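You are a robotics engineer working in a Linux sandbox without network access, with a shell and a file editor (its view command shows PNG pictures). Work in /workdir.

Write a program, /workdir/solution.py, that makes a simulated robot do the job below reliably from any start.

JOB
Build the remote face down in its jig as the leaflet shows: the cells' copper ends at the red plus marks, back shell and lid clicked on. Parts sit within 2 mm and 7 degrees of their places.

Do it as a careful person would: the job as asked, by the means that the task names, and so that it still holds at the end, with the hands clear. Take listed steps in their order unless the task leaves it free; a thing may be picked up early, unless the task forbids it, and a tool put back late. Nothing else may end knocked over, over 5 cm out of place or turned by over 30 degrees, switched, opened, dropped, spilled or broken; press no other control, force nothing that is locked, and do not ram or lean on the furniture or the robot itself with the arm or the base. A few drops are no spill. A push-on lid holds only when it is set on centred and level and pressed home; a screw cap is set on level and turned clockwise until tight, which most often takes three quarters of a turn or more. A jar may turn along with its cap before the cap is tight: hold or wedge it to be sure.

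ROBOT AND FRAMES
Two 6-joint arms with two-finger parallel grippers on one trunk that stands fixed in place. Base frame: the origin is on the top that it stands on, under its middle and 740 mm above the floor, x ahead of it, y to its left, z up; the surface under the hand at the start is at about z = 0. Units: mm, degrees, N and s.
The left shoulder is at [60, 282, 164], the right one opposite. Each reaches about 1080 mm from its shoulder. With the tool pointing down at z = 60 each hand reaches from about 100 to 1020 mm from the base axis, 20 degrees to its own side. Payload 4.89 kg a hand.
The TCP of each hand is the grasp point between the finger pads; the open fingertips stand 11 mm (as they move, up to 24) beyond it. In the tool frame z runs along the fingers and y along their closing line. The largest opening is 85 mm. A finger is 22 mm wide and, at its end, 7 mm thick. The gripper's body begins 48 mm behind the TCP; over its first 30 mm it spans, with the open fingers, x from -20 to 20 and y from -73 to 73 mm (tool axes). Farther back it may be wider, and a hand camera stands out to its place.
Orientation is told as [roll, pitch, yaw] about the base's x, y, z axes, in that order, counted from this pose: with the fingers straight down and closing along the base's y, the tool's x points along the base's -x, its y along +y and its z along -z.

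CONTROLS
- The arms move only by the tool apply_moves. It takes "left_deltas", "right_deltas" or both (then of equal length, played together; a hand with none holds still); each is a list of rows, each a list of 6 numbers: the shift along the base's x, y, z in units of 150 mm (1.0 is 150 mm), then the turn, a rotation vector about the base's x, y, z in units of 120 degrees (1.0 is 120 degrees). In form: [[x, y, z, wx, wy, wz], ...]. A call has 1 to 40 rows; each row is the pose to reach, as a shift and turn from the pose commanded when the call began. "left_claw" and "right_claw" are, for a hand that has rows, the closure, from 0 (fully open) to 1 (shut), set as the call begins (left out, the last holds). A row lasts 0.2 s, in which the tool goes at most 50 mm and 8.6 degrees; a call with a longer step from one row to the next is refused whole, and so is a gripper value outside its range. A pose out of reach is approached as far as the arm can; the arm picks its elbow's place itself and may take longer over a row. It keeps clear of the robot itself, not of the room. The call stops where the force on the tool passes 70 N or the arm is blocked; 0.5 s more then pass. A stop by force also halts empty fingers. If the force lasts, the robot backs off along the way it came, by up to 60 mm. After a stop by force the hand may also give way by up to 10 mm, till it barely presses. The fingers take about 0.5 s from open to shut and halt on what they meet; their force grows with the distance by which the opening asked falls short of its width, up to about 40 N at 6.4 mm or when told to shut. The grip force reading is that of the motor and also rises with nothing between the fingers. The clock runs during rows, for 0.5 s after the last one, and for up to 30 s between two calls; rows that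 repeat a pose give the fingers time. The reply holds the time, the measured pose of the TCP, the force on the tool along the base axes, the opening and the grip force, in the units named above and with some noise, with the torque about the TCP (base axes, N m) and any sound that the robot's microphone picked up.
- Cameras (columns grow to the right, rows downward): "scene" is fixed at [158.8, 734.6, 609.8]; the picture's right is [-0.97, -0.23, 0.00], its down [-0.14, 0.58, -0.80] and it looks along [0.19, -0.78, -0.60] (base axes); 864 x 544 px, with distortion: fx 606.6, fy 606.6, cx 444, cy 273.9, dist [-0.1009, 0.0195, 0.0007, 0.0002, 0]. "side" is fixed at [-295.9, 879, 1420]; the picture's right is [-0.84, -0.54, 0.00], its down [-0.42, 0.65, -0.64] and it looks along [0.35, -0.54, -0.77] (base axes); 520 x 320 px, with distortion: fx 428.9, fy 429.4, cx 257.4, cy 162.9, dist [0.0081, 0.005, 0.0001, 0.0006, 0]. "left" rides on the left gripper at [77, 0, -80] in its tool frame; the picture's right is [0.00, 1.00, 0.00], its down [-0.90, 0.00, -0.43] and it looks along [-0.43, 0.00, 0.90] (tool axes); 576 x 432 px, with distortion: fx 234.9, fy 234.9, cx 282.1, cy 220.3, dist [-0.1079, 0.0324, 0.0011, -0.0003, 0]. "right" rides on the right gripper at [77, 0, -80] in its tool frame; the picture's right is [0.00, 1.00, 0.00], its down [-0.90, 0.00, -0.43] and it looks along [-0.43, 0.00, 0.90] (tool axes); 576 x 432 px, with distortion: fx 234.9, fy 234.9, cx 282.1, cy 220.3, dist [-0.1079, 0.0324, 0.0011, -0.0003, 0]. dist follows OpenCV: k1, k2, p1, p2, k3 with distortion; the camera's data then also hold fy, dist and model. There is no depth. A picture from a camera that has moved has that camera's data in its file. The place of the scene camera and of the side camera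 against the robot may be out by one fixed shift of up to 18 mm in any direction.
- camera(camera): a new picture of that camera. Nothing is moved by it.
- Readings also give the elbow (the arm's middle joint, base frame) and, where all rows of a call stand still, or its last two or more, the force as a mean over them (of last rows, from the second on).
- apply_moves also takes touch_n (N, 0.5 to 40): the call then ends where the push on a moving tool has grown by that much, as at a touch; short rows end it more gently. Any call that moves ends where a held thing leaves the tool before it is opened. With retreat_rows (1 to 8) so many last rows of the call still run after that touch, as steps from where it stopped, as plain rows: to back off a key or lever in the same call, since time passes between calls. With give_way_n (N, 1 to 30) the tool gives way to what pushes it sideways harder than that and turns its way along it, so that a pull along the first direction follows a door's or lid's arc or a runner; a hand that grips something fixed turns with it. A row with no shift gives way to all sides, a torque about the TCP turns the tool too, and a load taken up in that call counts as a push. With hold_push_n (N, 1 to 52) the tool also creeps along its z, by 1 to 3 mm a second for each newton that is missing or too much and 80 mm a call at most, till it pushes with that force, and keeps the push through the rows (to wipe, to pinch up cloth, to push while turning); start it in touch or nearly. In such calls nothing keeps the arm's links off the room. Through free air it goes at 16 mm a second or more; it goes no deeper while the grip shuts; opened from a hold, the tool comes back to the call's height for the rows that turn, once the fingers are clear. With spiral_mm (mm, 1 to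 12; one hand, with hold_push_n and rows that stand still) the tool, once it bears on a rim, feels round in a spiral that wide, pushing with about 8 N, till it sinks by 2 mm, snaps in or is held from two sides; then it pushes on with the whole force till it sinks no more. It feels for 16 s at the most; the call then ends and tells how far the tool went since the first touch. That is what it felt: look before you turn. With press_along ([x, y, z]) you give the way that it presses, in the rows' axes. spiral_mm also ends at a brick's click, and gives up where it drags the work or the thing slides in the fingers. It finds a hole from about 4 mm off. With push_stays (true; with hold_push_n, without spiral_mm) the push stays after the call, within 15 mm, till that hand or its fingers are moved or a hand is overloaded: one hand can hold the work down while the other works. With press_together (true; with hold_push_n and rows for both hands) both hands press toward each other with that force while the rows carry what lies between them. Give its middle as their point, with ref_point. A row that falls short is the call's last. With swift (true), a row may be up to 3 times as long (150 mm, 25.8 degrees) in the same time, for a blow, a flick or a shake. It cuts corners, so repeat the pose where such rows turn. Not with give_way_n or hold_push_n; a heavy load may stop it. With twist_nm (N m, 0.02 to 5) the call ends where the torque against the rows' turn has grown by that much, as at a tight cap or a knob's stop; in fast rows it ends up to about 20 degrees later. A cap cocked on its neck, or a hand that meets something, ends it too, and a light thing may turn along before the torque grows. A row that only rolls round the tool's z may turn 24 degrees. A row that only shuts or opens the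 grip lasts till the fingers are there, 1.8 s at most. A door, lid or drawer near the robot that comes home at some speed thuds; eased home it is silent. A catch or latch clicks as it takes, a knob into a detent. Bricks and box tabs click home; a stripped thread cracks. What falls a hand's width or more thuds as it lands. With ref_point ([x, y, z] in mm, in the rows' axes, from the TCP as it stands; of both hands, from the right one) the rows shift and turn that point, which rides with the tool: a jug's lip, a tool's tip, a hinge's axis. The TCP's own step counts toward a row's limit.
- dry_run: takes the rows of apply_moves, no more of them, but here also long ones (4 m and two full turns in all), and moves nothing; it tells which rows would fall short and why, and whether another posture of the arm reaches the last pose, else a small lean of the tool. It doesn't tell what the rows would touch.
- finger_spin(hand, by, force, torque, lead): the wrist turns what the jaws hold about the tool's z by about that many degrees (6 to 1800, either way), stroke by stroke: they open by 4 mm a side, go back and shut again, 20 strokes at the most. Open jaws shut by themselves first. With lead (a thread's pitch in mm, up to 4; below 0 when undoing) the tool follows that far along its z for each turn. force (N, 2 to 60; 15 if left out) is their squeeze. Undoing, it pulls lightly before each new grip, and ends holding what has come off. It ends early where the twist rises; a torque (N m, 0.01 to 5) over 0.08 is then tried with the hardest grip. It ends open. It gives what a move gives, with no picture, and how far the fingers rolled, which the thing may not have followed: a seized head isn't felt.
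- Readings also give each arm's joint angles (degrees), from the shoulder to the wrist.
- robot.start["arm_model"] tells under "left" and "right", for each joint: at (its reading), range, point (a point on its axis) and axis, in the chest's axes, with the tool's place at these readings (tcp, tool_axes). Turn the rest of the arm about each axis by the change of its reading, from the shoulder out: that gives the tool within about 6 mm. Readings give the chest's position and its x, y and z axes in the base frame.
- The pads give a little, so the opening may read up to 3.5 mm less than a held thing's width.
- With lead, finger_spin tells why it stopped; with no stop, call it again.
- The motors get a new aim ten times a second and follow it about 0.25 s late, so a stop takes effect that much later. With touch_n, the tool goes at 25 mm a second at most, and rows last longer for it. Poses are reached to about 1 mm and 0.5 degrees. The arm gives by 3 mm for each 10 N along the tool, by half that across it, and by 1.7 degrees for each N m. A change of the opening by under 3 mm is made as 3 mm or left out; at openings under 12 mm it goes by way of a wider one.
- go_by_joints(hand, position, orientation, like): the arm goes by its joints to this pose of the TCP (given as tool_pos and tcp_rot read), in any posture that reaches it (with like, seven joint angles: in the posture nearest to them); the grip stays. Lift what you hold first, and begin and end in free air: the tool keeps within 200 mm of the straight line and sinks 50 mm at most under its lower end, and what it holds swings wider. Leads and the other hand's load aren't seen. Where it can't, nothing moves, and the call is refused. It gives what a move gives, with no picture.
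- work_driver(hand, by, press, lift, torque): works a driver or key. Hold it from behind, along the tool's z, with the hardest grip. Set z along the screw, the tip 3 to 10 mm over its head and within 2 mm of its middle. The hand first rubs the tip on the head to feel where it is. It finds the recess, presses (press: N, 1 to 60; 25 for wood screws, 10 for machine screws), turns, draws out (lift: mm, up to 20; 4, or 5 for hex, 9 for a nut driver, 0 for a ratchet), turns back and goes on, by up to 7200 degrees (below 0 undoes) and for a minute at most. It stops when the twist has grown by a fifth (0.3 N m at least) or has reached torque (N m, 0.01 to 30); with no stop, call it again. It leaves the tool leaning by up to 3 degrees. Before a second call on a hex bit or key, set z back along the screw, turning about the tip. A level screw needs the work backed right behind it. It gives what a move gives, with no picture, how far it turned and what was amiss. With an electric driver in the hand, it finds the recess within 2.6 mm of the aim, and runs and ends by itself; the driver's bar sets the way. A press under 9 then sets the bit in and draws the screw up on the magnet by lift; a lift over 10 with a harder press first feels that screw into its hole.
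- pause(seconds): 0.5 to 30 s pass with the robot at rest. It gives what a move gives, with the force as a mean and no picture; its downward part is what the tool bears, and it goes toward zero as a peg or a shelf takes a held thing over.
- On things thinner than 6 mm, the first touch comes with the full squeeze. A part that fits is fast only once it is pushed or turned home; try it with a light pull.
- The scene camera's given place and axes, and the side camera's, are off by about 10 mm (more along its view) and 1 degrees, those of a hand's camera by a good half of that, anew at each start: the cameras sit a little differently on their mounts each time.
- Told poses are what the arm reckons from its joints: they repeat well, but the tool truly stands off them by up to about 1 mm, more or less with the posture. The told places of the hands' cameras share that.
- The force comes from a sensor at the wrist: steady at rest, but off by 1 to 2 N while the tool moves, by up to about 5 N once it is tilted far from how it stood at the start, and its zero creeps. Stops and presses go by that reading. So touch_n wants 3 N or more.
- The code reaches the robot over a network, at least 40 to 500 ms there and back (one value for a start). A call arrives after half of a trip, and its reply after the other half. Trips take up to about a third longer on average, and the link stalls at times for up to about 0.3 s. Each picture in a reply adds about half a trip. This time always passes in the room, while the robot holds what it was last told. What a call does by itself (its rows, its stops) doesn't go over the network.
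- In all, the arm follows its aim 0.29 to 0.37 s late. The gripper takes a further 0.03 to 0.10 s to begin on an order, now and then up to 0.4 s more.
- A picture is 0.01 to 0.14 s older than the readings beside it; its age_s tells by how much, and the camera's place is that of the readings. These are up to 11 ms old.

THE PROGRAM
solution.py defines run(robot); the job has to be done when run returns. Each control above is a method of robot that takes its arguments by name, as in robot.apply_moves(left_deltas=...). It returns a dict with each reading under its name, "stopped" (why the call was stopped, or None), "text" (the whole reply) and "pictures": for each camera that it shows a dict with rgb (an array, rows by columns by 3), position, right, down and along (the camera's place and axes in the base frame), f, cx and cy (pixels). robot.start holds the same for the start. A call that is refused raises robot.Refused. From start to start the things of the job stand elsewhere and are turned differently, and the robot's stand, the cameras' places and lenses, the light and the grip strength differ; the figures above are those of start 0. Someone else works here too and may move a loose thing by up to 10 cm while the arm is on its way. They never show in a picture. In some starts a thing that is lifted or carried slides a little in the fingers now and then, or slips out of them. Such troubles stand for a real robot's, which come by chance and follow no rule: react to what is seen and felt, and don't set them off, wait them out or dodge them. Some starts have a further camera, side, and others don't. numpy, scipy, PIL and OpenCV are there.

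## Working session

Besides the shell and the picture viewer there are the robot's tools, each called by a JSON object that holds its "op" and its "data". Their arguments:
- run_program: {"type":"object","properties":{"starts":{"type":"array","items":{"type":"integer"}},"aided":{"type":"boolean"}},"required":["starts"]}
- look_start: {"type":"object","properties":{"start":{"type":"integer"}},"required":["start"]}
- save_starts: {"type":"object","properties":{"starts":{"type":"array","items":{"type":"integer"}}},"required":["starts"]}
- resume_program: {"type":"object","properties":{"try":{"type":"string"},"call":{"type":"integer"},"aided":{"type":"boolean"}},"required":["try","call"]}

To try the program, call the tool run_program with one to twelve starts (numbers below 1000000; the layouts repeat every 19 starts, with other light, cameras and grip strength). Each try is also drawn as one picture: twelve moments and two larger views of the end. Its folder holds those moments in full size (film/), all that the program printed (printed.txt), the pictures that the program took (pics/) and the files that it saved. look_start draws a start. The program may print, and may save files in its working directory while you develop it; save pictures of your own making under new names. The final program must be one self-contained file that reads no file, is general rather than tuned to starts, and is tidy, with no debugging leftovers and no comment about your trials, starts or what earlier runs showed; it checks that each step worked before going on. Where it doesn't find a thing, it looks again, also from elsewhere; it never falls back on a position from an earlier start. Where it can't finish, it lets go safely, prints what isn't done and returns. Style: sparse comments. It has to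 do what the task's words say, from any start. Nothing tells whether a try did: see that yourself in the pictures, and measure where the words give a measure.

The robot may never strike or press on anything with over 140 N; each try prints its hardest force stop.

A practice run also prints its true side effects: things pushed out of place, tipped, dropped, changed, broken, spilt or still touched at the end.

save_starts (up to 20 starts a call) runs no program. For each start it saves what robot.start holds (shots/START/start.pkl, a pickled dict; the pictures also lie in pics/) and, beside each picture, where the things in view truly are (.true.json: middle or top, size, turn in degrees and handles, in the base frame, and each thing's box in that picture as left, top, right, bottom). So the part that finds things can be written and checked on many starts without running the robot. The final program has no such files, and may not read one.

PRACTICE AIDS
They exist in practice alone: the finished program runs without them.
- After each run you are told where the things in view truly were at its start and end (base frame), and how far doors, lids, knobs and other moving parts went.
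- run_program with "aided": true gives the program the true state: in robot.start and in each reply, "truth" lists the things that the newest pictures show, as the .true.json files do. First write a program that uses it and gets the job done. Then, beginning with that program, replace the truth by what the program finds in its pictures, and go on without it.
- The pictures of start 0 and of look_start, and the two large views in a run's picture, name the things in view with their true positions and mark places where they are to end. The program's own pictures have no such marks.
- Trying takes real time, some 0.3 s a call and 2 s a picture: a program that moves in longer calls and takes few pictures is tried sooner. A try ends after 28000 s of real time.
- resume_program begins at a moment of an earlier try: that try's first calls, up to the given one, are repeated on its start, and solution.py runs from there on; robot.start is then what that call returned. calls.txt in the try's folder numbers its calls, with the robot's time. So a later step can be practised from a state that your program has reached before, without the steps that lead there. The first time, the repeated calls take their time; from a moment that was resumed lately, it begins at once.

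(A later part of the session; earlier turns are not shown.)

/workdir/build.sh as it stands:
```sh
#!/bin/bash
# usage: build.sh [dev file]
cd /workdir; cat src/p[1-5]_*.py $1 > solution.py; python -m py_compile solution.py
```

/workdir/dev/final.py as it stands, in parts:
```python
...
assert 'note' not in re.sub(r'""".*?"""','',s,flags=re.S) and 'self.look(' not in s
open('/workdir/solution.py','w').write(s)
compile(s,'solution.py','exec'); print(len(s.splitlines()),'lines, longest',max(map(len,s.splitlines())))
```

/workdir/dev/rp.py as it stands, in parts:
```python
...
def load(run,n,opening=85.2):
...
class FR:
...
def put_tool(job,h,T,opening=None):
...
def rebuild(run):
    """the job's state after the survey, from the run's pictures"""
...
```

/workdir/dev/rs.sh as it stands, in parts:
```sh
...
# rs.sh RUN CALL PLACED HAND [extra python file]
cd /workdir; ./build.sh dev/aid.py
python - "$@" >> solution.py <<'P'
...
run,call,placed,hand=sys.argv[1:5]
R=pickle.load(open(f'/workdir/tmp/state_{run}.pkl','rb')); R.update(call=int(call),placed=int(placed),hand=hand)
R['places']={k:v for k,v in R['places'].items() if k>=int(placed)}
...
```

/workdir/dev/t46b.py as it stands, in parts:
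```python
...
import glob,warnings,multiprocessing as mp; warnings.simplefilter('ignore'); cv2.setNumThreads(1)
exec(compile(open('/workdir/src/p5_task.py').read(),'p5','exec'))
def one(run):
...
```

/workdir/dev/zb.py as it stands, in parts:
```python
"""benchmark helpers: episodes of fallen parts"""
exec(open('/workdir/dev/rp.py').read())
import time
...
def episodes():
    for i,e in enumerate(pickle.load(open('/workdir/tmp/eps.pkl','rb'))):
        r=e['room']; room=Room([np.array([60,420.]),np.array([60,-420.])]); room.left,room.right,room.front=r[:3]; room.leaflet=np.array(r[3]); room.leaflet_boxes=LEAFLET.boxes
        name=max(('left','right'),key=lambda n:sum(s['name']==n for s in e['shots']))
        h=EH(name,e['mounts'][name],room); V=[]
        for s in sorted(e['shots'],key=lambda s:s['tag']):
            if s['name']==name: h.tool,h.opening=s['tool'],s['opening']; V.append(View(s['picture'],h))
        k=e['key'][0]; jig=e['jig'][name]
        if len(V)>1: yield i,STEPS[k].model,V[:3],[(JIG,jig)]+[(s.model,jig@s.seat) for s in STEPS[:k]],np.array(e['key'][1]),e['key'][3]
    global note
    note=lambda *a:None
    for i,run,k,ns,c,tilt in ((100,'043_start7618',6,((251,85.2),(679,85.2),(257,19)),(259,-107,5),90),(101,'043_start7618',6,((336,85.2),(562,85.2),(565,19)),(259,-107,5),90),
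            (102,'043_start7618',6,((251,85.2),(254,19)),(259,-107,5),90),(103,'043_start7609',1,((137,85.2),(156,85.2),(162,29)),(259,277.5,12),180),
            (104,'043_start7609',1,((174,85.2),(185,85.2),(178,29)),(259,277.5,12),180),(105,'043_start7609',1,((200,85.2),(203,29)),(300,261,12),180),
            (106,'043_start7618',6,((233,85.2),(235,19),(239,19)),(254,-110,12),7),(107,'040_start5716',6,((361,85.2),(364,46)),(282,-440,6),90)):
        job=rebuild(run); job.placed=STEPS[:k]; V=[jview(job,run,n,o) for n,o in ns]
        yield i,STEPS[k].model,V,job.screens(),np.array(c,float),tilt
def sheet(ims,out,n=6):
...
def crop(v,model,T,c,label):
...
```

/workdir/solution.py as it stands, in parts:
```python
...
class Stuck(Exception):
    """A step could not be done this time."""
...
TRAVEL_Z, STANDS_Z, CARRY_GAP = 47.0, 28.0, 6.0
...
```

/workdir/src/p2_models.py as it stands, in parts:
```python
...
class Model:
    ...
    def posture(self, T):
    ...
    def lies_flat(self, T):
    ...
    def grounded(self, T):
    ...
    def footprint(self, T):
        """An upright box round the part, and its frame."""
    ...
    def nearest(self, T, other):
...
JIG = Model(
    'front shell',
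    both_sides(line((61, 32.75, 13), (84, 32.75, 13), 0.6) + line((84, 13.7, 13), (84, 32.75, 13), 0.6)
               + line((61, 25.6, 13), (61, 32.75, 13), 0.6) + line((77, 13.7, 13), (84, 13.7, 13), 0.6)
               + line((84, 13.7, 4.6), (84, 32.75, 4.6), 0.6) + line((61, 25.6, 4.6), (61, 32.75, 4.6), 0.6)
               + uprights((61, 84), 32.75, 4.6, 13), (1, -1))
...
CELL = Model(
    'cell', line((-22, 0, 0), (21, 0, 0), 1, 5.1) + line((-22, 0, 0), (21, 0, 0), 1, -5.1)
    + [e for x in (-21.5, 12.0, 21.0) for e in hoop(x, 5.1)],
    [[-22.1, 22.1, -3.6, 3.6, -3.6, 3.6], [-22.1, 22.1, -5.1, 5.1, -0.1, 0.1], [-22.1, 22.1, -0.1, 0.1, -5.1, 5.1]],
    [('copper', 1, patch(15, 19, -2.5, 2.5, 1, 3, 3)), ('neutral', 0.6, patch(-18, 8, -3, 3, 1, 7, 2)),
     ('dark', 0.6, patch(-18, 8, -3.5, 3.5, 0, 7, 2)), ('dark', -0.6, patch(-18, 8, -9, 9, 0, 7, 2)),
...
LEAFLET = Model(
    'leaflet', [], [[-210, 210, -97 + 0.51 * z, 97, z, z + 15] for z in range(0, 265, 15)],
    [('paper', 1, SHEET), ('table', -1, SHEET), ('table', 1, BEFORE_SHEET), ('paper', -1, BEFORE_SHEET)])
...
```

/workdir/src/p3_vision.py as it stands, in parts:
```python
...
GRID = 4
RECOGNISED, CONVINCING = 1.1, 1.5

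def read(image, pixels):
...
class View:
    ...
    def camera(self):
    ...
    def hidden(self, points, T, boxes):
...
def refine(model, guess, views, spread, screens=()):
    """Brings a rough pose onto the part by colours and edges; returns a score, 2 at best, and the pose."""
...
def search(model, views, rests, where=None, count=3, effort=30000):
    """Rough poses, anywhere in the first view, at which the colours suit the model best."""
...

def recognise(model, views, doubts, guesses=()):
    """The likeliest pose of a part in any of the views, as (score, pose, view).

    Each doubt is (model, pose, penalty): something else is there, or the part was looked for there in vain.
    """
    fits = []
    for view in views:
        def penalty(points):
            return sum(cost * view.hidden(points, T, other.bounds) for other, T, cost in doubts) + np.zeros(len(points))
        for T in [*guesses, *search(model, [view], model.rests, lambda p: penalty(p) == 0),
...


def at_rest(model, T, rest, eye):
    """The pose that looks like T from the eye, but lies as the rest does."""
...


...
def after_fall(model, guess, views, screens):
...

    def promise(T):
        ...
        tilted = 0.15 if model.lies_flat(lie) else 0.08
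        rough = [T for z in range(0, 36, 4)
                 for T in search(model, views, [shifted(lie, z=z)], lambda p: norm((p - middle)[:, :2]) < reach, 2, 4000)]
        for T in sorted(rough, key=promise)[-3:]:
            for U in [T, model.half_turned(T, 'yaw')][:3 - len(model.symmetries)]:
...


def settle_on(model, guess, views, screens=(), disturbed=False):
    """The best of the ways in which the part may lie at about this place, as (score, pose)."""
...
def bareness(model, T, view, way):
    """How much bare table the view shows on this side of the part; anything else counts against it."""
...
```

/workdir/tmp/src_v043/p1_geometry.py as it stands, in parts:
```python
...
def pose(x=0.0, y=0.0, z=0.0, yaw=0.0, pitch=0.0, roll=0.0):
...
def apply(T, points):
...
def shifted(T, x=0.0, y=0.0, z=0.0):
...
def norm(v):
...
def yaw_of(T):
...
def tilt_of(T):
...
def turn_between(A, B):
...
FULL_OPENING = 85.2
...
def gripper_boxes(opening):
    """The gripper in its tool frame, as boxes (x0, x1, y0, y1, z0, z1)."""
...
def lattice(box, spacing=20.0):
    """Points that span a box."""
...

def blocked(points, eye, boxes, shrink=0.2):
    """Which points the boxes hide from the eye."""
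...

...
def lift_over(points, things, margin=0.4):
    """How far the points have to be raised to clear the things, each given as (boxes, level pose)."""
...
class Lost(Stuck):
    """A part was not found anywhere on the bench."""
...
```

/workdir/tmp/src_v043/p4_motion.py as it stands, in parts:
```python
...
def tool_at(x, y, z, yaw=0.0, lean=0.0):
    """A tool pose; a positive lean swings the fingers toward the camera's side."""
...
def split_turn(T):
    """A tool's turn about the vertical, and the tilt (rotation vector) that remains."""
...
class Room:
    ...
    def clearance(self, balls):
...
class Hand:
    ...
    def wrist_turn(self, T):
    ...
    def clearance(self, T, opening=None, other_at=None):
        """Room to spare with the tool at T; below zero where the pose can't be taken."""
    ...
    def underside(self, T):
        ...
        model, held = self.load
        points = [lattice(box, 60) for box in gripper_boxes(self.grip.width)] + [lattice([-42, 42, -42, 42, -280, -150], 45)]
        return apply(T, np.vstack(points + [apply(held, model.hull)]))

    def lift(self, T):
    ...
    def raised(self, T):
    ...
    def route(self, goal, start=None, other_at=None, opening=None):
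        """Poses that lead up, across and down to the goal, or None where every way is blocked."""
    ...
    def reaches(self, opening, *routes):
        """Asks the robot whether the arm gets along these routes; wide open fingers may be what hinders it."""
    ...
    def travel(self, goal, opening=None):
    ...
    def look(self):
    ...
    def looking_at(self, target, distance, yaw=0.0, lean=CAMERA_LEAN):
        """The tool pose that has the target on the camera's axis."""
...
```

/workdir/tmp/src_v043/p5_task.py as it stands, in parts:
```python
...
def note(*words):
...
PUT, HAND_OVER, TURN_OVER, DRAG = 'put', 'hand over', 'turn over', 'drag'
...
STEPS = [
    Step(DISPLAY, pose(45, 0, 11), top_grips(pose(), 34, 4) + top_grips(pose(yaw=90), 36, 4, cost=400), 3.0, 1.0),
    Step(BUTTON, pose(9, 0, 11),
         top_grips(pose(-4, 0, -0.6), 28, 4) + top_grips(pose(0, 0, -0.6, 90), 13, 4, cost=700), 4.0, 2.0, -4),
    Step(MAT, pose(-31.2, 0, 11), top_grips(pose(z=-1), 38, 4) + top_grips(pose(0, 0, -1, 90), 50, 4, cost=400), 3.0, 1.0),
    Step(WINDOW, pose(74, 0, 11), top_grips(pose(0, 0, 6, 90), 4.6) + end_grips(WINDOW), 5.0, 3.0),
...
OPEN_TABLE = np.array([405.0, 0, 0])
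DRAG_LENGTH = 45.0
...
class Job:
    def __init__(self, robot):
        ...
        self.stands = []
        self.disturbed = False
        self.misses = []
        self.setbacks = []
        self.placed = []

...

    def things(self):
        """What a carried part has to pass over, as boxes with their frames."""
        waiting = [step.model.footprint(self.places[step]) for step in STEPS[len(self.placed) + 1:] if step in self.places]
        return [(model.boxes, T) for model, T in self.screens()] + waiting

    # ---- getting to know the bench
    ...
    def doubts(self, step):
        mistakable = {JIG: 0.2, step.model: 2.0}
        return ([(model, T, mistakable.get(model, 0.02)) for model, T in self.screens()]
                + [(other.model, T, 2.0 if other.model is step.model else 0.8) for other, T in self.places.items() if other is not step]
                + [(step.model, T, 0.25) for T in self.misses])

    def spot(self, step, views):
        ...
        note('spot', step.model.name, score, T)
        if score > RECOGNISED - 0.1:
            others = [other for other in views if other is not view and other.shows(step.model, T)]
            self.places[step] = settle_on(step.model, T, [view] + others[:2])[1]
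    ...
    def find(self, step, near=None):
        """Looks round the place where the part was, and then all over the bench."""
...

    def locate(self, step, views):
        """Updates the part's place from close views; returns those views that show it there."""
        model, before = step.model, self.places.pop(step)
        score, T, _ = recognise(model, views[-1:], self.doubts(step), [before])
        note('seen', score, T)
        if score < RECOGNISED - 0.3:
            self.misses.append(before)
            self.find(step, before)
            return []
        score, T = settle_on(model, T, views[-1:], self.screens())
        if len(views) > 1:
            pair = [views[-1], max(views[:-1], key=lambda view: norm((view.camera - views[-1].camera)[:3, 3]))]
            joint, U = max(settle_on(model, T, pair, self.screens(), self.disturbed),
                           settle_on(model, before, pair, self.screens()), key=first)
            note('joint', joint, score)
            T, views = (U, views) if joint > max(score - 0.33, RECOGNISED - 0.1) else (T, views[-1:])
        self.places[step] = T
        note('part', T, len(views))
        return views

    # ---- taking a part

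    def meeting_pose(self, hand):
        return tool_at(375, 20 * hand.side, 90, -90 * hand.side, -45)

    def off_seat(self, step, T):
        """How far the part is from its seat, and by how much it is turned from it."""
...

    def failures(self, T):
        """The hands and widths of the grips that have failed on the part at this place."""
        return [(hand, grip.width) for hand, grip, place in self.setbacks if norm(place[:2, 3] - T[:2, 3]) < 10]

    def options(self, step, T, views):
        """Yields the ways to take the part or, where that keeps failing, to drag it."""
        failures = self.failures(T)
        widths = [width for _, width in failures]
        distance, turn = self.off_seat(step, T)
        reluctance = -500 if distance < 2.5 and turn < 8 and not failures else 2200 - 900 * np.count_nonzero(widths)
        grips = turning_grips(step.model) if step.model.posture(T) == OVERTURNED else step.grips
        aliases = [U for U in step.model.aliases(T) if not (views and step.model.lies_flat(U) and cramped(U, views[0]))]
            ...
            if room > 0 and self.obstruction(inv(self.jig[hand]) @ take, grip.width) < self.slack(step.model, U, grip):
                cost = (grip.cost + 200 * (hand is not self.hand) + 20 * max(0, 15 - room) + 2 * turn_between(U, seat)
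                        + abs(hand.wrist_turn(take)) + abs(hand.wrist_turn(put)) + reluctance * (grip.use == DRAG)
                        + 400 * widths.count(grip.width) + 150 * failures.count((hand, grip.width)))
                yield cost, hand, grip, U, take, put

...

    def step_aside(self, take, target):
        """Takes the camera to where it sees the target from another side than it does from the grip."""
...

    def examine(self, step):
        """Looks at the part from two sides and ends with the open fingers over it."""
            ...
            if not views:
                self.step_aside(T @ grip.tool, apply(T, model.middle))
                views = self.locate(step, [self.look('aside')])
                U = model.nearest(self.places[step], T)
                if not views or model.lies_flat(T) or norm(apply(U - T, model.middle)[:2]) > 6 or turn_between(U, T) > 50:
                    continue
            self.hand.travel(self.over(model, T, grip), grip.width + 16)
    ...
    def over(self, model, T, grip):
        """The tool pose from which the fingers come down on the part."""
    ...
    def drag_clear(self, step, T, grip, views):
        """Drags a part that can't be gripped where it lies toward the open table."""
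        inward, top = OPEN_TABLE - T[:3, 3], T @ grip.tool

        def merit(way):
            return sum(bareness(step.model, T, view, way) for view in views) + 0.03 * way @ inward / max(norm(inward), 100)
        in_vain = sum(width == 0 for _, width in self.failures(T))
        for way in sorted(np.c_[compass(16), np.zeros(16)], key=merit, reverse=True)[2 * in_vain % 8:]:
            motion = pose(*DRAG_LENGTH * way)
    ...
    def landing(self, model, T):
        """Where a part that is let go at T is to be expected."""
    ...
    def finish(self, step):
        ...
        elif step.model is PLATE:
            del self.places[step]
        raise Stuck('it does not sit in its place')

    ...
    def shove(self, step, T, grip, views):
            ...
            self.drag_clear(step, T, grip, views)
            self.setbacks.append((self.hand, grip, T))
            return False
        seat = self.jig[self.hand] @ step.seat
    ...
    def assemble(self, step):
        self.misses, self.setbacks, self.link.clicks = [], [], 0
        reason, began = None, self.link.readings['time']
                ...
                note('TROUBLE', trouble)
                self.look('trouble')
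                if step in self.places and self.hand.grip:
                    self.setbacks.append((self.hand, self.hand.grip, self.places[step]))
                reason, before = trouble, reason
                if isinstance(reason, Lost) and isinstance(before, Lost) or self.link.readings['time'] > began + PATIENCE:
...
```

```bash
cd /workdir; cp -r src tmp/src_v044a; python - <<'E'
import re
p='/workdir/src/p5_task.py'; s=open(p).read()
def once(a,b):
    global s
    assert s.count(a)==1,(s.count(a),a)
    s=s.replace(a,b)

once('''    def things(self):
        """What a carried part has to pass over, as boxes with their frames."""
        waiting = [step.model.footprint(self.places[step]) for step in STEPS[len(self.placed) + 1:] if step in self.places]
        return [(model.boxes, T) for model, T in self.screens()] + waiting
''','''    def waiting(self):
        """The parts of the later steps, as boxes with their frames."""
        return [step.model.footprint(self.places[step]) for step in STEPS[len(self.placed) + 1:] if step in self.places]

    def things(self):
        """What a carried part has to pass over."""
        return [(model.boxes, T) for model, T in self.screens()] + self.waiting()
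''')
once('''        mistakable = {JIG: 0.2, step.model: 2.0}
        return ([(model, T, mistakable.get(model, 0.02)) for model, T in self.screens()]
                + [(other.model, T, 2.0 if other.model is step.model else 0.8) for other, T in self.places.items() if other is not step]
''','''        built, loose = {JIG: 0.2, step.model: 2.0}, {CELL: 0.8, step.model: 2.0}
        return ([(model, T, built.get(model, 0.02)) for model, T in self.screens()]
                + [(other.model, T, loose.get(other.model, 0.35)) for other, T in self.places.items() if other is not step]
''')
once('''        if score > RECOGNISED - 0.1:
            others =''','''        if score > (POSSIBLE if self.lost else LIKELY):
            others =''')
once('''        self.misses = []
        raise Lost('it is nowhere to be seen')
''','''        self.misses, self.lost = [], True
        raise Lost('it is nowhere to be seen')
''')
once('''        self.disturbed = False
        self.misses = []
''','''        self.disturbed = False
        self.lost = False
        self.misses = []
''')
once("self.misses, self.setbacks, self.link.clicks = [], [], 0","self.misses, self.setbacks, self.lost, self.link.clicks = [], [], False, 0")
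a=s.index('    def locate(self'); b=s.index('    # ---- taking a part')
s=s[:a]+'''    def locate(self, step, views):
        """Updates the part's place from close views; returns those views that show it there."""
        model, before, doubts, screens = step.model, self.places.pop(step), self.doubts(step), self.screens()
        score, T, best = recognise(model, views[-3 if self.disturbed else -1:], doubts, [before])
        note('seen', score, T, views.index(best))
        seen = score > POSSIBLE
        score, T = settle_on(model, T, [best], screens) if seen else (0, before)
        others = sorted((view for view in views if view is not best), key=lambda view: -norm((view.camera - best.camera)[:3, 3]))
        if others and (seen or self.disturbed):
            group = [best, *others[:1 + self.disturbed]]
            fits = [settle_on(model, T, group, screens, self.disturbed)] + ([settle_on(model, before, group, screens)] if seen else [])
            joint, U = max(fits, key=first)
            doubt = 0 if seen else penalty(doubts, best, apply(U, model.middle)[None])[0]
            note('joint', joint, doubt, score, U)
            if joint - doubt > max(score - 0.33, LIKELY):
                self.places[step] = U
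                return views
        if seen:
            note('part', T)
            self.places[step] = T
            return [best]
        self.misses.append(before)
        self.find(step, before)
        return []

'''+s[b:]
once('''    def failures(self, T):
        """The hands and widths of the grips that have failed on the part at this place."""
        return [(hand, grip.width) for hand, grip, place in self.setbacks if norm(place[:2, 3] - T[:2, 3]) < 10]
''','''    def failures(self, T):
        """The hands, widths and tool poses of the grips that have failed on the part at this place."""
        return [(hand, width, tool) for place, hand, width, tool in self.setbacks if norm(place[:2, 3] - T[:2, 3]) < 10]

    def remember_failure(self, place):
        self.setbacks.append((place, self.hand, self.hand.grip.width, self.hand.tool))
''')
once('''        widths = [width for _, width in failures]
        distance, turn = self.off_seat(step, T)
        reluctance = -500 if distance < 2.5 and turn < 8 and not failures else 2200 - 900 * np.count_nonzero(widths)
''','''        distance, turn = self.off_seat(step, T)
        reluctance = -500 if distance < 2.5 and turn < 8 and not failures else 2200 - 900 * sum(width > 0 for _, width, _ in failures)
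''')
once('''                cost = (grip.cost + 200 * (hand is not self.hand) + 20 * max(0, 15 - room) + 2 * turn_between(U, seat)
                        + abs(hand.wrist_turn(take)) + abs(hand.wrist_turn(put)) + reluctance * (grip.use == DRAG)
                        + 400 * widths.count(grip.width) + 150 * failures.count((hand, grip.width)))
''','''                crowding = lift_over(apply(take, gripper_points(grip.width + 6, 15)), waiting, 1)
                tried = sum(400 + 150 * (by is hand) + 300 * (turn_between(tool, take) < 10)
                            for by, width, tool in failures if width == grip.width)
                cost = (grip.cost + 200 * (hand is not self.hand) + 20 * max(0, 15 - room) + 2 * turn_between(U, seat) + tried
                        + abs(hand.wrist_turn(take)) + abs(hand.wrist_turn(put)) + reluctance * (grip.use == DRAG)
                        + 150 * min(crowding, 10))
''')
once('''        failures = self.failures(T)
        distance''','''        failures, waiting = self.failures(T), self.waiting()
        distance''')
a=s.index('    def step_aside(self'); b=s.index('    def examine(self')
s=s[:a]+'''    def side_views(self, take, target):
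        """Views of the target from other sides than the camera has from the grip: one, or two after a mishap."""
        hand, yaw, narrow, views = self.hand, split_turn(take)[0], self.hand.grip.width + 16, []
        places = [tool_at(*take[:3, 3], yaw + turn) for turn in (70, -70, 40, -40)]
        places += [hand.looking_at(target, 150, yaw + turn, lean) for lean in (0, -20) for turn in (70, -70, 40, -40, 120, -120)]
        for U, opening in itertools.product(map(hand.raised, places), (FULL_OPENING, narrow)):
            if all(norm((U @ hand.mount - view.camera)[:3, 3]) > 60 for view in views) and hand.clearance(U, opening) > 3:
                if hand.reaches(opening, hand.route(U, opening=opening), hand.route(take, U, opening=narrow)):
                    hand.travel(U, opening)
                    views.append(self.look('aside'))
                    if len(views) > self.disturbed:
                        break
        if not views:
            hand.travel(hand.raised(take), narrow)
            views.append(self.look('aside'))
        return views

'''+s[b:]
once('''                self.step_aside(T @ grip.tool, apply(T, model.middle))
                views = self.locate(step, [self.look('aside')])
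                U = model.nearest(self.places[step], T)
                if not views or model.lies_flat(T) or norm(apply(U - T, model.middle)[:2]) > 6 or turn_between(U, T) > 50:
''','''                views = self.locate(step, self.side_views(T @ grip.tool, apply(T, model.middle)))
                U = model.nearest(self.places[step], T)
                if len(views) != 1 or model.lies_flat(T) or norm(apply(U - T, model.middle)[:2]) > 6 or turn_between(U, T) > 50:
''')
once('''        def merit(way):
            return sum(bareness(step.model, T, view, way) for view in views) + 0.03 * way @ inward / max(norm(inward), 100)
        in_vain = sum(width == 0 for _, width in self.failures(T))
''','''        points = np.vstack([apply(T, step.model.hull), apply(top, gripper_points(0, 15))])

        def merit(way):
            swept = np.vstack([points + distance * way for distance in np.linspace(10, DRAG_LENGTH + 5, 6)])
            return (np.mean([bareness(step.model, T, view, way) for view in views]) + 0.015 * way @ inward / max(norm(inward), 100)
                    - 0.1 * min(lift_over(swept, self.waiting(), 2), 10))
        in_vain = sum(width == 0 for _, width, _ in self.failures(T))
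''')
once('''        inward, top = OPEN_TABLE - T[:3, 3], T @ grip.tool

        points''','''        inward, top = OPEN_TABLE - T[:3, 3], T @ grip.tool
        points''')
once("            self.setbacks.append((self.hand, grip, T))\n","            self.remember_failure(T)\n")
once('''                self.look('trouble')
                if step in self.places and self.hand.grip:
                    self.setbacks.append((self.hand, self.hand.grip, self.places[step]))
''','''                self.look('trouble')
                if step in self.places and self.hand.grip:
                    self.remember_failure(self.places[step])
''')
once('''            del self.places[step]
''','''            self.places[step] = seat @ pose(24)
''')
open(p,'w').write(s)

p='/workdir/src/p3_vision.py'; s=open(p).read()
once("RECOGNISED, CONVINCING = 1.1, 1.5","POSSIBLE, LIKELY, RECOGNISED, CONVINCING = 0.8, 1.0, 1.1, 1.5")
a=s.index('def recognise(model'); b=s.index('def at_rest(')
s=s[:a]+'''def penalty(doubts, view, points):
    """Each doubt is (model, pose, cost): something else is there, or the part was looked for there in vain."""
    return sum(cost * view.hidden(points, T, other.bounds) for other, T, cost in doubts) + np.zeros(len(points))


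def recognise(model, views, doubts, guesses=()):
    """The likeliest pose of a part in any of the views, as (score, pose, view)."""
    fits = []
    for view in views:
        doubt = functools.partial(penalty, doubts, view)
        for T in [*guesses, *search(model, [view], model.rests, lambda p: doubt(p) == 0),
                  *search(model, [view], model.rests + model.perches, lambda p: doubt(p) > 0, 2)]:
            score, T = refine(model, T, [view], [2, 2, 3, 2, 2, 3])
            score -= doubt(apply(T, model.middle)[None])[0] + model.doubt * (1 + 1.5 * model.lies_flat(T))
            fits.append((score, T, view))
    return max(fits, key=first, default=(0, None, None))


'''+s[b:]
once('''        rough = [T for z in range(0, 36, 4)
                 for T in search(model, views, [shifted(lie, z=z)], lambda p: norm((p - middle)[:, :2]) < reach, 2, 4000)]
''','''        rests = [shifted(lie, z=z) for z in range(0, 36, 4)]
        rough = [T for rest in rests for T in search(model, views, [rest], lambda p: norm((p - middle)[:, :2]) < reach, 2, 4000)]
        rough += [at_rest(model, guess, rest, views[0].camera[:3, 3]) for rest in rests]
''')
open(p,'w').write(s)

p='/workdir/src/p1_geometry.py'; s=open(p).read()
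once('''def blocked(points''','''def gripper_points(opening, spacing):
    return np.vstack([lattice(box, spacing) for box in gripper_boxes(opening)])


def blocked(points''')
open(p,'w').write(s)
p='/workdir/src/p4_motion.py'; s=open(p).read()
once('''        points = [lattice(box, 60) for box in gripper_boxes(self.grip.width)] + [lattice([-42, 42, -42, 42, -280, -150], 45)]
        return apply(T, np.vstack(points + [apply(held, model.hull)]))
''','''        wrist = lattice([-42, 42, -42, 42, -280, -150], 45)
        return apply(T, np.vstack([gripper_points(self.grip.width, 60), wrist, apply(held, model.hull)]))
''')
open(p,'w').write(s)
E
grep -n "RECOGNISED" src/*.py; python dev/final.py
cat > dev/zc.py <<'E'
exec(open('/workdir/dev/zb.py').read())
sel=eval(sys.argv[1]); ims=[]
_n=note; note=lambda *a:None
for i,m,V,screens,c,tilt in episodes():
    if not sel(i,m): continue
    rng=np.random.default_rng(i); a=rng.uniform(0,6.28)
    guess=m.grounded(pose(c[0]+12*np.cos(a),c[1]+12*np.sin(a),0,rng.uniform(-180,180)))
    job=Job(FR()); k=len(screens)-1; st=STEPS[k]; job.placed=STEPS[:k]; job.hand=job.left; job.jig[job.left]=screens[0][1]; job.disturbed=True
    job.places={st:guess}; job.find=lambda *a: None
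    t=time.time(); vs=job.locate(st,V); T=job.places.get(st,guess); e=apply(T,m.middle)-c
    print(i,m.name,len(V),len(vs),f'err {norm(e):.1f}',e,f'tilt {tilt_of(T):.0f}/{tilt}',m.posture(T),f'{time.time()-t:.0f}s','  BAD' if norm(e)>3 or len(vs)<2 else '',flush=True)
    ims+=[crop(v,m,T,c,f'{i}') for v in V[:2]]
sheet(ims,sys.argv[2],8)
E
(python dev/zc.py "lambda i,m: i%2==0" tmp/e0.png > tmp/e0.txt 2>&1 &  python dev/zc.py "lambda i,m: i%2==1" tmp/e1.png > tmp/e1.txt 2>&1; wait); sort -n tmp/e0.txt tmp/e1.txt
```

```text
src/p3_vision.py:26:POSSIBLE, LIKELY, RECOGNISED, CONVINCING = 0.8, 1.0, 1.1, 1.5
src/p5_task.py:175:            if score < RECOGNISED:
src/p5_task.py:183:            if min(scores) > RECOGNISED and max(turn_between(T, poses[0]) for T in poses) < 10:
1875 lines, longest 144
0 display 2 2 err 1.8 [ 0.38 -1.18  1.35] tilt 0/7 upright 6s 
1 display 2 2 err 3.1 [ 0.35 -0.58  3.07] tilt 0/6 upright 7s   BAD
2 display 2 2 err 1.7 [-0.13 -1.5   0.89] tilt 22/23 upright 7s 
3 display 2 2 err 1.2 [ 0.05 -0.72  0.89] tilt 0/0 upright 6s 
4 key mat 2 0 err 18.3 [ 11.23  -4.24 -13.85] tilt 0/8 upright 4s   BAD
5 key mat 2 2 err 0.7 [ 0.21  0.71 -0.09] tilt 7/8 upright 7s 
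6 cell 3 3 err 0.6 [ 0.45  0.34 -0.26] tilt 15/114 upright 9s 
7 battery lid 2 2 err 0.5 [-0.02  0.35 -0.41] tilt 12/11 upright 19s 
8 display 2 2 err 0.5 [-0.1   0.15  0.48] tilt 0/0 upright 8s 
9 display 3 3 err 0.9 [-0.07 -0.68 -0.6 ] tilt 21/21 upright 10s 
10 power button 2 2 err 0.9 [-0.25 -0.07 -0.87] tilt 0/0 upright 5s 
11 key mat 2 0 err 18.3 [  8.3    8.67 -13.85] tilt 0/7 upright 4s   BAD
12 red window 2 2 err 0.5 [ 0.41 -0.26  0.27] tilt 90/90 flat 18s 
13 circuit board 2 2 err 0.3 [-0.19 -0.12 -0.25] tilt 5/5 upright 5s 
14 back shell 2 2 err 0.2 [-0.2   0.04  0.09] tilt 23/22 upright 13s 
15 power button 2 2 err 0.8 [ 0.06  0.17 -0.82] tilt 0/0 upright 5s 
16 power button 2 2 err 0.8 [-0.15  0.65 -0.49] tilt 0/0 upright 7s 
17 key mat 2 0 err 16.2 [  6.72  -9.94 -10.85] tilt 0/0 upright 3s   BAD
18 red window 3 3 err 0.7 [ 0.54 -0.05  0.4 ] tilt 0/0 upright 11s 
19 back shell 2 2 err 0.5 [ 0.44 -0.29 -0.16] tilt 2/2 upright 11s 
20 contact plate 2 2 err 0.7 [ 0.59 -0.4  -0.04] tilt 90/90 flat 11s 
21 red window 3 3 err 1.3 [1.16 0.34 0.39] tilt 0/1 upright 21s 
22 circuit board 2 2 err 0.9 [0.64 0.45 0.53] tilt 0/0 upright 9s 
23 cell 3 3 err 1.1 [ 0.94  0.52 -0.13] tilt 0/10 upright 8s 
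24 display 2 2 err 0.5 [ 0.08 -0.5  -0.07] tilt 18/17 upright 6s 
25 power button 2 2 err 0.9 [-0.04 -0.07 -0.85] tilt 0/0 upright 7s 
26 key mat 2 2 err 0.8 [ 0.19  0.02 -0.76] tilt 23/23 upright 5s 
27 red window 2 2 err 0.6 [ 0.52  0.23 -0.05] tilt 0/0 upright 14s 
28 circuit board 2 2 err 0.4 [-0.2   0.14 -0.28] tilt 4/4 upright 7s 
29 back shell 3 3 err 0.6 [-0.39  0.44  0.09] tilt 25/25 upright 20s 
30 display 3 3 err 2.2 [ 0.23 -0.68  2.04] tilt 12/5 upright 7s 
31 display 2 2 err 0.6 [-0.46  0.12 -0.32] tilt 5/5 upright 5s 
32 power button 3 3 err 0.6 [ 0.1   0.19 -0.52] tilt 0/0 upright 8s 
33 power button 2 2 err 0.7 [-0.11  0.08 -0.73] tilt 0/0 upright 3s 
34 key mat 2 2 err 8.9 [ 6.21 -6.42  0.52] tilt 7/9 upright 5s   BAD
35 red window 3 3 err 1.6 [ 0.04  1.02 -1.17] tilt 17/19 upright 20s 
36 circuit board 2 2 err 0.5 [-0.16  0.38 -0.26] tilt 6/6 upright 7s 
37 back shell 2 2 err 0.5 [0.37 0.29 0.04] tilt 18/18 upright 12s 
38 power button 3 3 err 1.2 [ 0.36  0.1  -1.16] tilt 11/13 upright 5s 
39 red window 3 3 err 0.6 [0.03 0.51 0.31] tilt 90/78 flat 25s 
40 red window 3 3 err 1.1 [-0.44  1.04  0.04] tilt 66/74 flat 21s 
41 red window 2 2 err 0.9 [0.15 0.65 0.54] tilt 90/90 flat 17s 
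42 back shell 2 2 err 0.2 [-0.08  0.02 -0.21] tilt 24/24 upright 12s 
43 back shell 3 3 err 0.4 [ 0.18 -0.15  0.33] tilt 23/23 upright 18s 
44 contact plate 3 3 err 1.0 [ 0.71  0.22 -0.72] tilt 90/90 flat 21s 
45 contact plate 2 2 err 1.2 [ 0.62  0.17 -1.06] tilt 90/90 flat 8s 
46 red window 3 3 err 0.8 [ 0.2  -0.77  0.17] tilt 90/90 flat 22s 
47 display 2 2 err 0.8 [ 0.6  -0.49  0.33] tilt 5/5 upright 5s 
48 display 3 3 err 1.4 [ 0.69 -1.12  0.55] tilt 4/4 upright 8s 
49 display 2 2 err 1.2 [ 1.07 -0.3   0.51] tilt 9/10 upright 7s 
50 red window 2 2 err 0.9 [ 0.77 -0.35  0.37] tilt 0/0 upright 12s 
51 circuit board 2 2 err 0.5 [ 0.26 -0.39  0.22] tilt 4/4 upright 9s 
52 back shell 2 2 err 0.5 [-0.11 -0.5  -0.16] tilt 10/10 upright 10s 
53 display 2 2 err 1.1 [-1.11  0.09  0.18] tilt 0/0 upright 7s 
54 power button 2 2 err 1.1 [-0.83  0.44 -0.6 ] tilt 0/0 upright 6s 
55 key mat 2 2 err 0.4 [-0.16  0.24 -0.33] tilt 0/0 upright 7s 
56 red window 2 2 err 0.8 [-0.21 -0.16 -0.74] tilt 0/0 upright 12s 
57 power button 2 2 err 1.0 [-0.22  0.84  0.51] tilt 180/180 overturned 8s 
58 power button 3 3 err 0.8 [0.37 0.58 0.33] tilt 180/180 overturned 8s 
59 power button 3 3 err 3.4 [-3.05  1.07 -0.98] tilt 90/90 upright 9s   BAD
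60 power button 3 3 err 1.2 [0.43 0.5  1.01] tilt 180/180 overturned 11s 
61 power button 3 3 err 0.9 [0.53 0.01 0.75] tilt 180/180 overturned 7s 
62 power button 2 2 err 1.1 [ 0.5   0.68 -0.67] tilt 0/0 upright 8s 
63 circuit board 2 2 err 0.8 [-0.42  0.58 -0.42] tilt 0/0 upright 9s 
64 back shell 2 2 err 0.5 [-0.39 -0.18 -0.33] tilt 0/0 upright 10s 
65 contact plate 3 3 err 0.4 [-0.14 -0.33  0.25] tilt 0/0 upright 11s 
66 contact plate 2 2 err 1.2 [-0.69 -0.01 -0.94] tilt 87/92 flat 8s 
67 contact plate 2 2 err 0.9 [-0.53 -0.5  -0.49] tilt 90/90 flat 9s 
68 contact plate 3 3 err 0.8 [ 0.6   0.39 -0.31] tilt 92/90 flat 13s 
69 contact plate 3 3 err 102.9 [-68.07  76.92   5.8 ] tilt 90/90 flat 16s   BAD
70 contact plate 2 2 err 2.2 [-1.25 -0.59  1.72] tilt 90/90 flat 8s 
71 contact plate 2 2 err 0.4 [-0.25 -0.06 -0.24] tilt 90/90 flat 9s 
72 contact plate 2 2 err 0.5 [-0.37  0.33 -0.22] tilt 0/0 upright 10s 
73 cell 2 2 err 0.3 [-0.2  -0.07  0.16] tilt 0/11 upright 5s 
74 battery lid 2 2 err 0.5 [-0.48  0.1   0.13] tilt 0/0 upright 11s 
100 contact plate 3 3 err 1.2 [ 1.1   0.11 -0.51] tilt 70/90 flat 23s 
101 contact plate 3 3 err 118.0 [   7.8  -116.73   15.51] tilt 90/90 flat 21s   BAD
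102 contact plate 2 2 err 119.2 [   9.67 -117.91   14.77] tilt 90/90 flat 15s   BAD
103 power button 3 3 err 1.7 [-1.24  1.04 -0.52] tilt 169/180 overturned 11s 
104 power button 3 3 err 0.9 [ 0.51 -0.36  0.6 ] tilt 180/180 overturned 8s 
105 power button 2 2 err 1.1 [1.05 0.01 0.23] tilt 180/180 overturned 8s 
106 contact plate 3 3 err 0.5 [ 0.26  0.19 -0.37] tilt 7/7 upright 21s 
107 contact plate 2 2 err 3.3 [ 0.45 -3.16 -0.73] tilt 85/90 flat 11s   BAD
```

```bash
cd /workdir; python - <<'E'
import pickle
E=pickle.load(open('tmp/eps.pkl','rb'))
print(E[4].keys(), E[4]['key'], E[4]['shots'][0].keys())
for i in (4,11,17,34,69): print(i,E[i]['key'],[ (s['tag'],{k:v[:3,3].round(0).tolist() for k,v in s.get('places',{}).items()}) for s in E[i]['shots'][:1]])
E
cat > dev/zc.py <<'E'
exec(open('/workdir/dev/zb.py').read())
sel=eval(sys.argv[1]); ims=[]
_n=note; EPS=pickle.load(open('/workdir/tmp/eps.pkl','rb'))
for i,m,V,screens,c,tilt in episodes():
    if not sel(i,m): continue
    note=_n
    rng=np.random.default_rng(i); a=rng.uniform(0,6.28)
    k=len(screens)-1; st=STEPS[k]
    job=Job(FR()); job.placed=STEPS[:k]; job.hand=job.left; job.jig[job.left]=screens[0][1]; job.disturbed=True
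    guess=m.grounded(pose(c[0]+8*np.cos(a),c[1]+8*np.sin(a),0,yaw_of(screens[0][1])+rng.normal()*10)); guess=job.landing(m,guess)
    if i<100: job.places={STEPS[j]:T for j,T in EPS[i]['shots'][0].get('places',{}).items() if j>k}
    else:
        note=lambda *a:None; run={100:'043_start7618',101:'043_start7618',102:'043_start7618',106:'043_start7618',107:'040_start5716'}.get(i,'043_start7609'); job.places={s:T for s,T in rebuild(run).places.items() if STEPS.index(s)>k}; note=_n
    job.places[st]=guess; job.find=lambda *a: None
    t=time.time(); vs=job.locate(st,V); T=job.places.get(st,guess); e=apply(T,m.middle)-c
    print(i,m.name,len(V),len(vs),f'err {norm(e):.1f}',e,f'tilt {tilt_of(T):.0f}/{tilt}',m.posture(T),f'{time.time()-t:.0f}s','  BAD' if norm(e)>3 or len(vs)<2 else '',flush=True)
    ims+=[crop(v,m,T,c,f'{i}') for v in V[:2]]
    note=lambda *a:None
sheet(ims,sys.argv[2],8)
E
(python dev/zc.py "lambda i,m: i in (4,11,17,34,69,1)" tmp/e0.png > tmp/e0.txt 2>&1 &  python dev/zc.py "lambda i,m: i in (100,101,102,107)" tmp/e1.png > tmp/e1.txt 2>&1; wait); cat tmp/e0.txt tmp/e1.txt
```

```text
dict_keys(['key', 'run', 'shots', 'mounts', 'jig', 'room']) (2, (275.0, 6.0, 17.0), -86.0, 8) dict_keys(['picture', 'name', 'tool', 'opening', 'tag', 'call', 'places'])
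4 (2, (275.0, 6.0, 17.0), -86.0, 8) [('aside', {5: [289.0, -298.0, 13.0], 4: [344.0, 280.0, 17.0], 9: [409.0, -426.0, 4.0], 7: [216.0, -331.0, 19.0], 8: [227.0, -416.0, 19.0], 3: [440.0, 88.0, -0.0], 6: [145.0, -88.0, 8.0], 2: [275.0, 7.0, 19.0]})]
11 (2, (280.0, -6.0, 17.0), -89.0, 7) [('aside', {5: [320.0, -258.0, 12.0], 4: [269.0, 244.0, 17.0], 9: [460.0, -446.0, 3.0], 7: [227.0, -354.0, 19.0], 8: [241.0, -270.0, 19.0], 3: [282.0, 341.0, 8.0], 6: [485.0, -364.0, -0.0], 2: [280.0, -5.0, 17.0]})]
17 (2, (277.0, -12.0, 14.0), -90.0, 0) [('aside', {5: [410.0, -363.0, 12.0], 4: [414.0, 253.0, 17.0], 9: [327.0, -516.0, 3.0], 7: [308.0, -331.0, 19.0], 8: [283.0, -412.0, 19.0], 3: [140.0, 306.0, -0.0], 6: [414.0, -25.0, -0.0], 2: [278.0, -14.0, 11.0]})]
34 (2, (223.0, 15.0, 20.0), -92.0, 9) [('aside', {5: [451.0, -366.0, 3.0], 4: [227.0, 197.0, 17.0], 9: [403.0, -476.0, 3.0], 7: [222.0, -357.0, 19.0], 8: [233.0, -273.0, 19.0], 3: [424.0, 106.0, 0.0], 6: [354.0, 90.0, -0.0], 2: [223.0, 15.0, 20.0]})]
69 (6, (328.0, -445.0, 6.0), -88.0, 90) [('aside', {9: [389.0, -442.0, 4.0], 7: [255.0, -287.0, 19.0], 8: [262.0, -371.0, 19.0], 6: [333.0, -490.0, 5.0]})]
   seen 1.24 <284.8 -84.9 24.2 r4.6 p-2.5 y-91.5> 1
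   joint 1.29 0 1.26 <285.3 -88.5 16.9 r0.2 p0.2 y-93.2>
1 display 2 2 err 3.1 [ 0.33 -0.51  3.01] tilt 0/6 upright 8s   BAD
   seen 1.06 <274.7 6.5 17.3 r5.4 p3.0 y-86.0> 0
   joint 1.21 0 1.17 <275.4 6.5 17.9 r7.5 p2.2 y-85.7>
4 key mat 2 2 err 1.2 [0.39 0.44 1.09] tilt 8/8 upright 5s 
   seen 0.69 <279.5 5.8 17.0 r-0.1 p0.1 y-86.9> 0
   joint 1.20 0.20 0 <279.9 -6.2 16.3 r0.0 p7.5 y-89.7>
11 key mat 2 0 err 8.0 [ 5.53  5.78 -0.86] tilt 0/7 upright 3s   BAD
   seen 0.78 <285.1 -8.9 8.3 r-6.1 p-0.2 y-1.2> 1
   joint 1.13 0.20 0 <276.6 -11.9 14.3 r0.0 p0.4 y-90.2>
17 key mat 2 0 err 9.5 [ 4.48 -6.63  5.06] tilt 0/0 upright 3s   BAD
   seen 1.08 <229.4 19.4 22.8 r2.9 p-5.8 y-2.1> 1
   joint 1.10 0 0.93 <229.2 8.6 20.4 r3.4 p-6.4 y-1.7>
34 key mat 2 2 err 8.9 [ 6.21 -6.42  0.52] tilt 7/9 upright 5s   BAD
   seen 1.29 <337.7 -450.7 -6.6 r-93.9 p84.1 y82.3> 2
   joint 1.45 0 1.31 <333.0 -445.2 6.0 r-89.6 p73.9 y91.7>
69 contact plate 3 3 err 0.4 [-0.27 -0.35 -0.03] tilt 90/90 flat 12s 
   seen 0.90 <255.8 -118.3 3.1 r3.4 p0.6 y90.3> 0
   joint 1.23 0 1.06 <256.6 -110.3 2.6 r27.5 p66.8 y74.1>
100 contact plate 3 3 err 1.2 [ 1.09  0.13 -0.53] tilt 70/90 flat 20s 
   seen 1.02 <254.2 -114.9 3.3 r-23.9 p0.3 y31.5> 0
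   joint 1.15 0 1.19 <255.2 -109.6 3.4 r24.6 p62.4 y70.6>
101 contact plate 3 3 err 0.9 [-0.38  0.63  0.57] tilt 65/90 flat 21s 
   seen 0.90 <255.8 -118.3 3.1 r3.4 p0.6 y90.3> 0
   joint 1.09 0 1.06 <256.7 -110.4 2.6 r27.1 p63.6 y73.7>
102 contact plate 2 2 err 1.3 [ 1.2  -0.01 -0.37] tilt 67/90 flat 12s 
   seen 1.31 <288.4 -443.4 3.8 r-71.6 p81.4 y103.3> 0
   joint 1.52 0 1.58 <287.7 -443.1 4.8 r-74.2 p71.1 y106.1>
107 contact plate 2 2 err 3.3 [ 0.45 -3.16 -0.73] tilt 85/90 flat 10s   BAD
```

```bash
cd /workdir; python - <<'E'
p='/workdir/src/p5_task.py'; s=open(p).read()
a="            doubt = 0 if seen else penalty(doubts, best, apply(U, model.middle)[None])[0]\n"
assert a in s
s=s.replace(a,"            doubt = 0 if seen else penalty([d for d in doubts if d[0] is not JIG], best, apply(U, model.middle)[None])[0]\n")
open(p,'w').write(s)
E
cat > dev/zd.py <<'E'
exec(open('/workdir/dev/rp.py').read())
import time
note=lambda *a:None
seen=set(); k0=int(sys.argv[1])
for f in sorted(glob.glob('/workdir/runs/*/states.pkl'))[::-1]:
    n=int(f.split('start')[1].split('/')[0])%19
    if n%2!=k0 or n in seen: continue
    R=pickle.load(open(f,'rb'))[0]
    if R['placed'] or len(R['places'])<10: continue
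    seen.add(n); job=Job(FR())
    for h in (job.left,job.right): h.mount=np.array(R['mounts'][h.name]); job.jig[h]=np.array(R['jig'][h.name]); put_tool(job,h,h.rest,85.2)
    job.room.left,job.room.right,job.room.front=R['room'][:3]; job.room.leaflet=np.array(R['room'][3]); job.room.leaflet_boxes=LEAFLET.boxes
    job.places={STEPS[k]:np.array(T) for k,T in R['places'].items()}; job.hand=job.left; out=[]
    for k,st in enumerate(STEPS):
        job.placed=STEPS[:k]; T=job.places[st]
        t=time.time(); new=sorted(job.options(st,T,()),key=first); dt=time.time()-t
        cr=lambda o: lift_over(apply(o[4],gripper_points(o[2].width+6,15)),job.waiting(),1)
        old=sorted(new,key=lambda o:o[0]-150*min(cr(o),10))
        if not new: out.append(f'{st.model.name}: none'); continue
        if old[0] is not new[0] or cr(new[0])>0:
            out.append(f'{st.model.name}: old {old[0][1].name} w{old[0][2].width} gc{old[0][2].cost:.0f} cr{cr(old[0]):.1f} -> {new[0][1].name} {new[0][2].use} w{new[0][2].width} gc{new[0][2].cost:.0f} cr{cr(new[0]):.1f}')
        job.hand=new[0][1]
    print(n,f'{dt:.1f}s',out,flush=True)
E
(python dev/zd.py 0 > tmp/e0.txt 2>&1 &  python dev/zd.py 1 > tmp/e1.txt 2>&1; wait); cat tmp/e0.txt tmp/e1.txt
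```

```text
18 0.6s []
16 0.7s []
10 0.6s []
14 0.7s []
12 0.5s []
0 0.7s []
6 0.6s []
4 0.7s []
2 0.5s []
8 0.5s []
15 0.6s []
13 0.8s []
11 0.5s []
3 0.6s []
17 0.6s []
7 0.4s []
1 0.5s []
9 0.6s []
5 0.6s []
```

```bash
cd /workdir; (for s in 1 2; do timeout 250 python dev/mock.py $s 0.15 042_start5710 2>&1 | tail -c 900; echo; done > tmp/e0.txt &  for s in 3 4; do timeout 250 python dev/mock.py $s 0.3 042_start5713 2>&1 | tail -c 900; echo; done > tmp/e1.txt; wait); cat tmp/e0.txt tmp/e1.txt; sed -n '108,124p' runs/043_start7609/calls.txt | cut -c1-200; echo; sed -n '205,218p' runs/043_start7618/calls.txt | cut -c1-200
```

```text
== display | == power button | == key mat | TROUBLE the fingers did not get it | TROUBLE force | == red window | TROUBLE force | == circuit board | == back shell | == contact plate | == cell | == cell | == battery lid | TROUBLE the fingers did not get it | TROUBLE force | calls 291 35 s

== display | == power button | == key mat | == red window | TROUBLE force | == circuit board | == back shell | TROUBLE it does not sit in its place | TROUBLE force | == contact plate | == cell | == cell | == battery lid | The hands could not be taken away: force
calls 273 26 s

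 the fingers did not get it | == key mat | TROUBLE force | TROUBLE the fingers did not get it | == red window | TROUBLE force | TROUBLE force | TROUBLE the fingers did not get it | TROUBLE force | TROUBLE force | TROUBLE force | TROUBLE the fingers did not get it | TROUBLE it does not stay in one place | TROUBLE force | == circuit board | TROUBLE force | == back shell | TROUBLE the fingers did not get it | TROUBLE the fingers did not get it | TROUBLE force | TROUBLE it does not sit in its place | TROUBLE the fingers did not get it | TROUBLE force | TROUBLE force | TROUBLE force | TROUBLE force | TROUBLE force | TROUBLE the fingers did not get it | TROUBLE the fingers did not get it | GAVE UP back shell: the fingers did not get it | Not done (back shell: the fingers did not get it): back shell, contact plate, cell, cell, battery lid
The hands could not be taken away: force
calls 549 94 s

== display | == power button | TROUBLE the fingers did not get it | TROUBLE the fingers did not get it | == key mat | == red window | == circuit board | TROUBLE force | TROUBLE force | TROUBLE force | == back shell | TROUBLE the fingers did not get it | == contact plate | TROUBLE force | TROUBLE force | == cell | TROUBLE force | TROUBLE force | TROUBLE the fingers did not get it | TROUBLE it does not sit in its place | TROUBLE force | TROUBLE force | == cell | TROUBLE force | TROUBLE force | TROUBLE force | TROUBLE the fingers did not get it | TROUBLE force | TROUBLE force | TROUBLE force | == battery lid | TROUBLE force | TROUBLE force | TROUBLE it does not sit in its place | TROUBLE force | TROUBLE force | calls 570 65 s

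108 192.4 s apply_moves
109 193.8 s apply_moves
110 195.0 s apply_moves
111 195.9 s dry_run
112 196.0 s dry_run
113 198.8 s apply_moves
114 198.9 s camera
115 200.4 s dry_run
116 203.8 s apply_moves
117 203.8 s camera
118 208.9 s dry_run
119 212.6 s apply_moves
120 212.7 s camera
121 218.1 s dry_run
122 221.9 s apply_moves
123 221.9 s camera
124 228.4 s apply_moves

205 353.2 s dry_run
206 354.9 s apply_moves
207 355.1 s camera
208 360.7 s apply_moves
209 363.5 s apply_moves
210 364.9 s apply_moves
211 366.5 s apply_moves
212 367.7 s apply_moves
213 368.6 s apply_moves
214 375.8 s apply_moves
215 375.9 s dry_run
216 376.1 s dry_run
217 380.7 s apply_moves
218 380.8 s camera
```

```bash
cd /workdir; cat > dev/rs2.py <<'E'
import pickle,subprocess,sys
subprocess.run(['./build.sh','dev/aid.py'],cwd='/workdir')
cases=eval(sys.argv[1]); out=[]
for run,call,t,placed,hand,place,last in cases:
    R=pickle.load(open(f'/workdir/tmp/state_{run}.pkl','rb')); R.update(call=call,placed=placed,hand=hand,t=t,place=place,last=last)
    R['stands']=[v for v in R['places'].values() if v[2][3]>10]
    R['places']={k:v for k,v in R['places'].items() if k>=placed}; out.append(R)
open('/workdir/solution.py','a').write(f'''
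CASES = {out}
_run = run
def run(robot):
    globals()['RESUME'] = min(CASES, key=lambda R: abs(R['t'] - robot.start['time'])); _run(robot)
def experiment(job):
    R = RESUME; step = STEPS[R['placed']]
    job.stands = [(np.array([[-70, 70, -70, 70, 0, STANDS_Z]]), pose(T[0][3], T[1][3])) for T in R['stands']]
    if R['place']: job.places[step] = pose(*R['place'])
    attempt, build, once = job.attempt, job.assemble, []
    def first_fails(s):
        if not once: once.append(1); raise Stuck('practice')
        return attempt(s)
    def assemble(s):
        if STEPS.index(s) > R['last']: raise Stuck('practice over')
        build(s)
    job.attempt, job.assemble = first_fails, assemble
    job.survey = lambda: None
    job.run()
''')
E
python dev/rs2.py "[('043_start7609',119,212.6,1,'left',(255,259,4,-100),1),('043_start7618',214,375.8,6,'right',None,6)]"; python -m py_compile solution.py; grep -n "def run" solution.py
```

```text
1895:    def run(self):
1908:def run(robot):
1966:def run(robot):
1983:def run(robot):
```

{"op": "resume_program", "data": {"try": "043_start7609", "call": 119}}

```text
start 7609: the program ran to its end; ended at 339 s after 58 calls; force stops 0; side effects: none; picture: runs/044_start7609/film.png
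truly, at the start (base frame, mm): display middle [220.0, 239.0, 19.0], turned -101.0 degrees; key mat middle [234.0, 315.0, 20.0], turned -101.0 degrees; orange power button middle [246.0, 378.0, 21.0], turned -101.0 degrees; red window middle [305.0, 402.0, 2.0], turned -59.0 degrees; circuit board middle [299.0, 257.0, 22.0], turned -101.0 degrees; small black cell middle [246.0, -318.0, 19.0], turned -69.0 degrees; small black cell middle [276.0, -397.0, 19.0], turned -69.0 degrees; back shell middle [308.0, -268.0, 19.0], turned -69.0 degrees; battery lid middle [504.0, -424.0, 6.0], turned -22.0 degrees; leaflet middle [563.0, -90.0, 133.0], turned -88.0 degrees; front shell middle [278.0, -45.0, 14.0], turned -90.0 degrees
truly, at the end (base frame, mm): display middle [278.0, -90.0, 13.0], turned -90.0 degrees; key mat middle [234.0, 315.0, 20.0], turned -101.0 degrees; orange power button middle [279.0, -53.0, 12.0], turned 90.0 degrees; red window middle [305.0, 402.0, 2.0], turned -59.0 degrees; circuit board middle [299.0, 257.0, 22.0], turned -101.0 degrees; contact plate middle [263.0, 117.0, 5.0], turned 86.0 degrees; small black cell middle [246.0, -318.0, 19.0], turned -69.0 degrees; small black cell middle [276.0, -397.0, 19.0], turned -69.0 degrees; back shell middle [308.0, -268.0, 19.0], turned -69.0 degrees; battery lid middle [504.0, -424.0, 6.0], turned -22.0 degrees
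Not done (practice over): key mat, red window, circuit board, back shell, contact plate, cell, cell, battery lid
```

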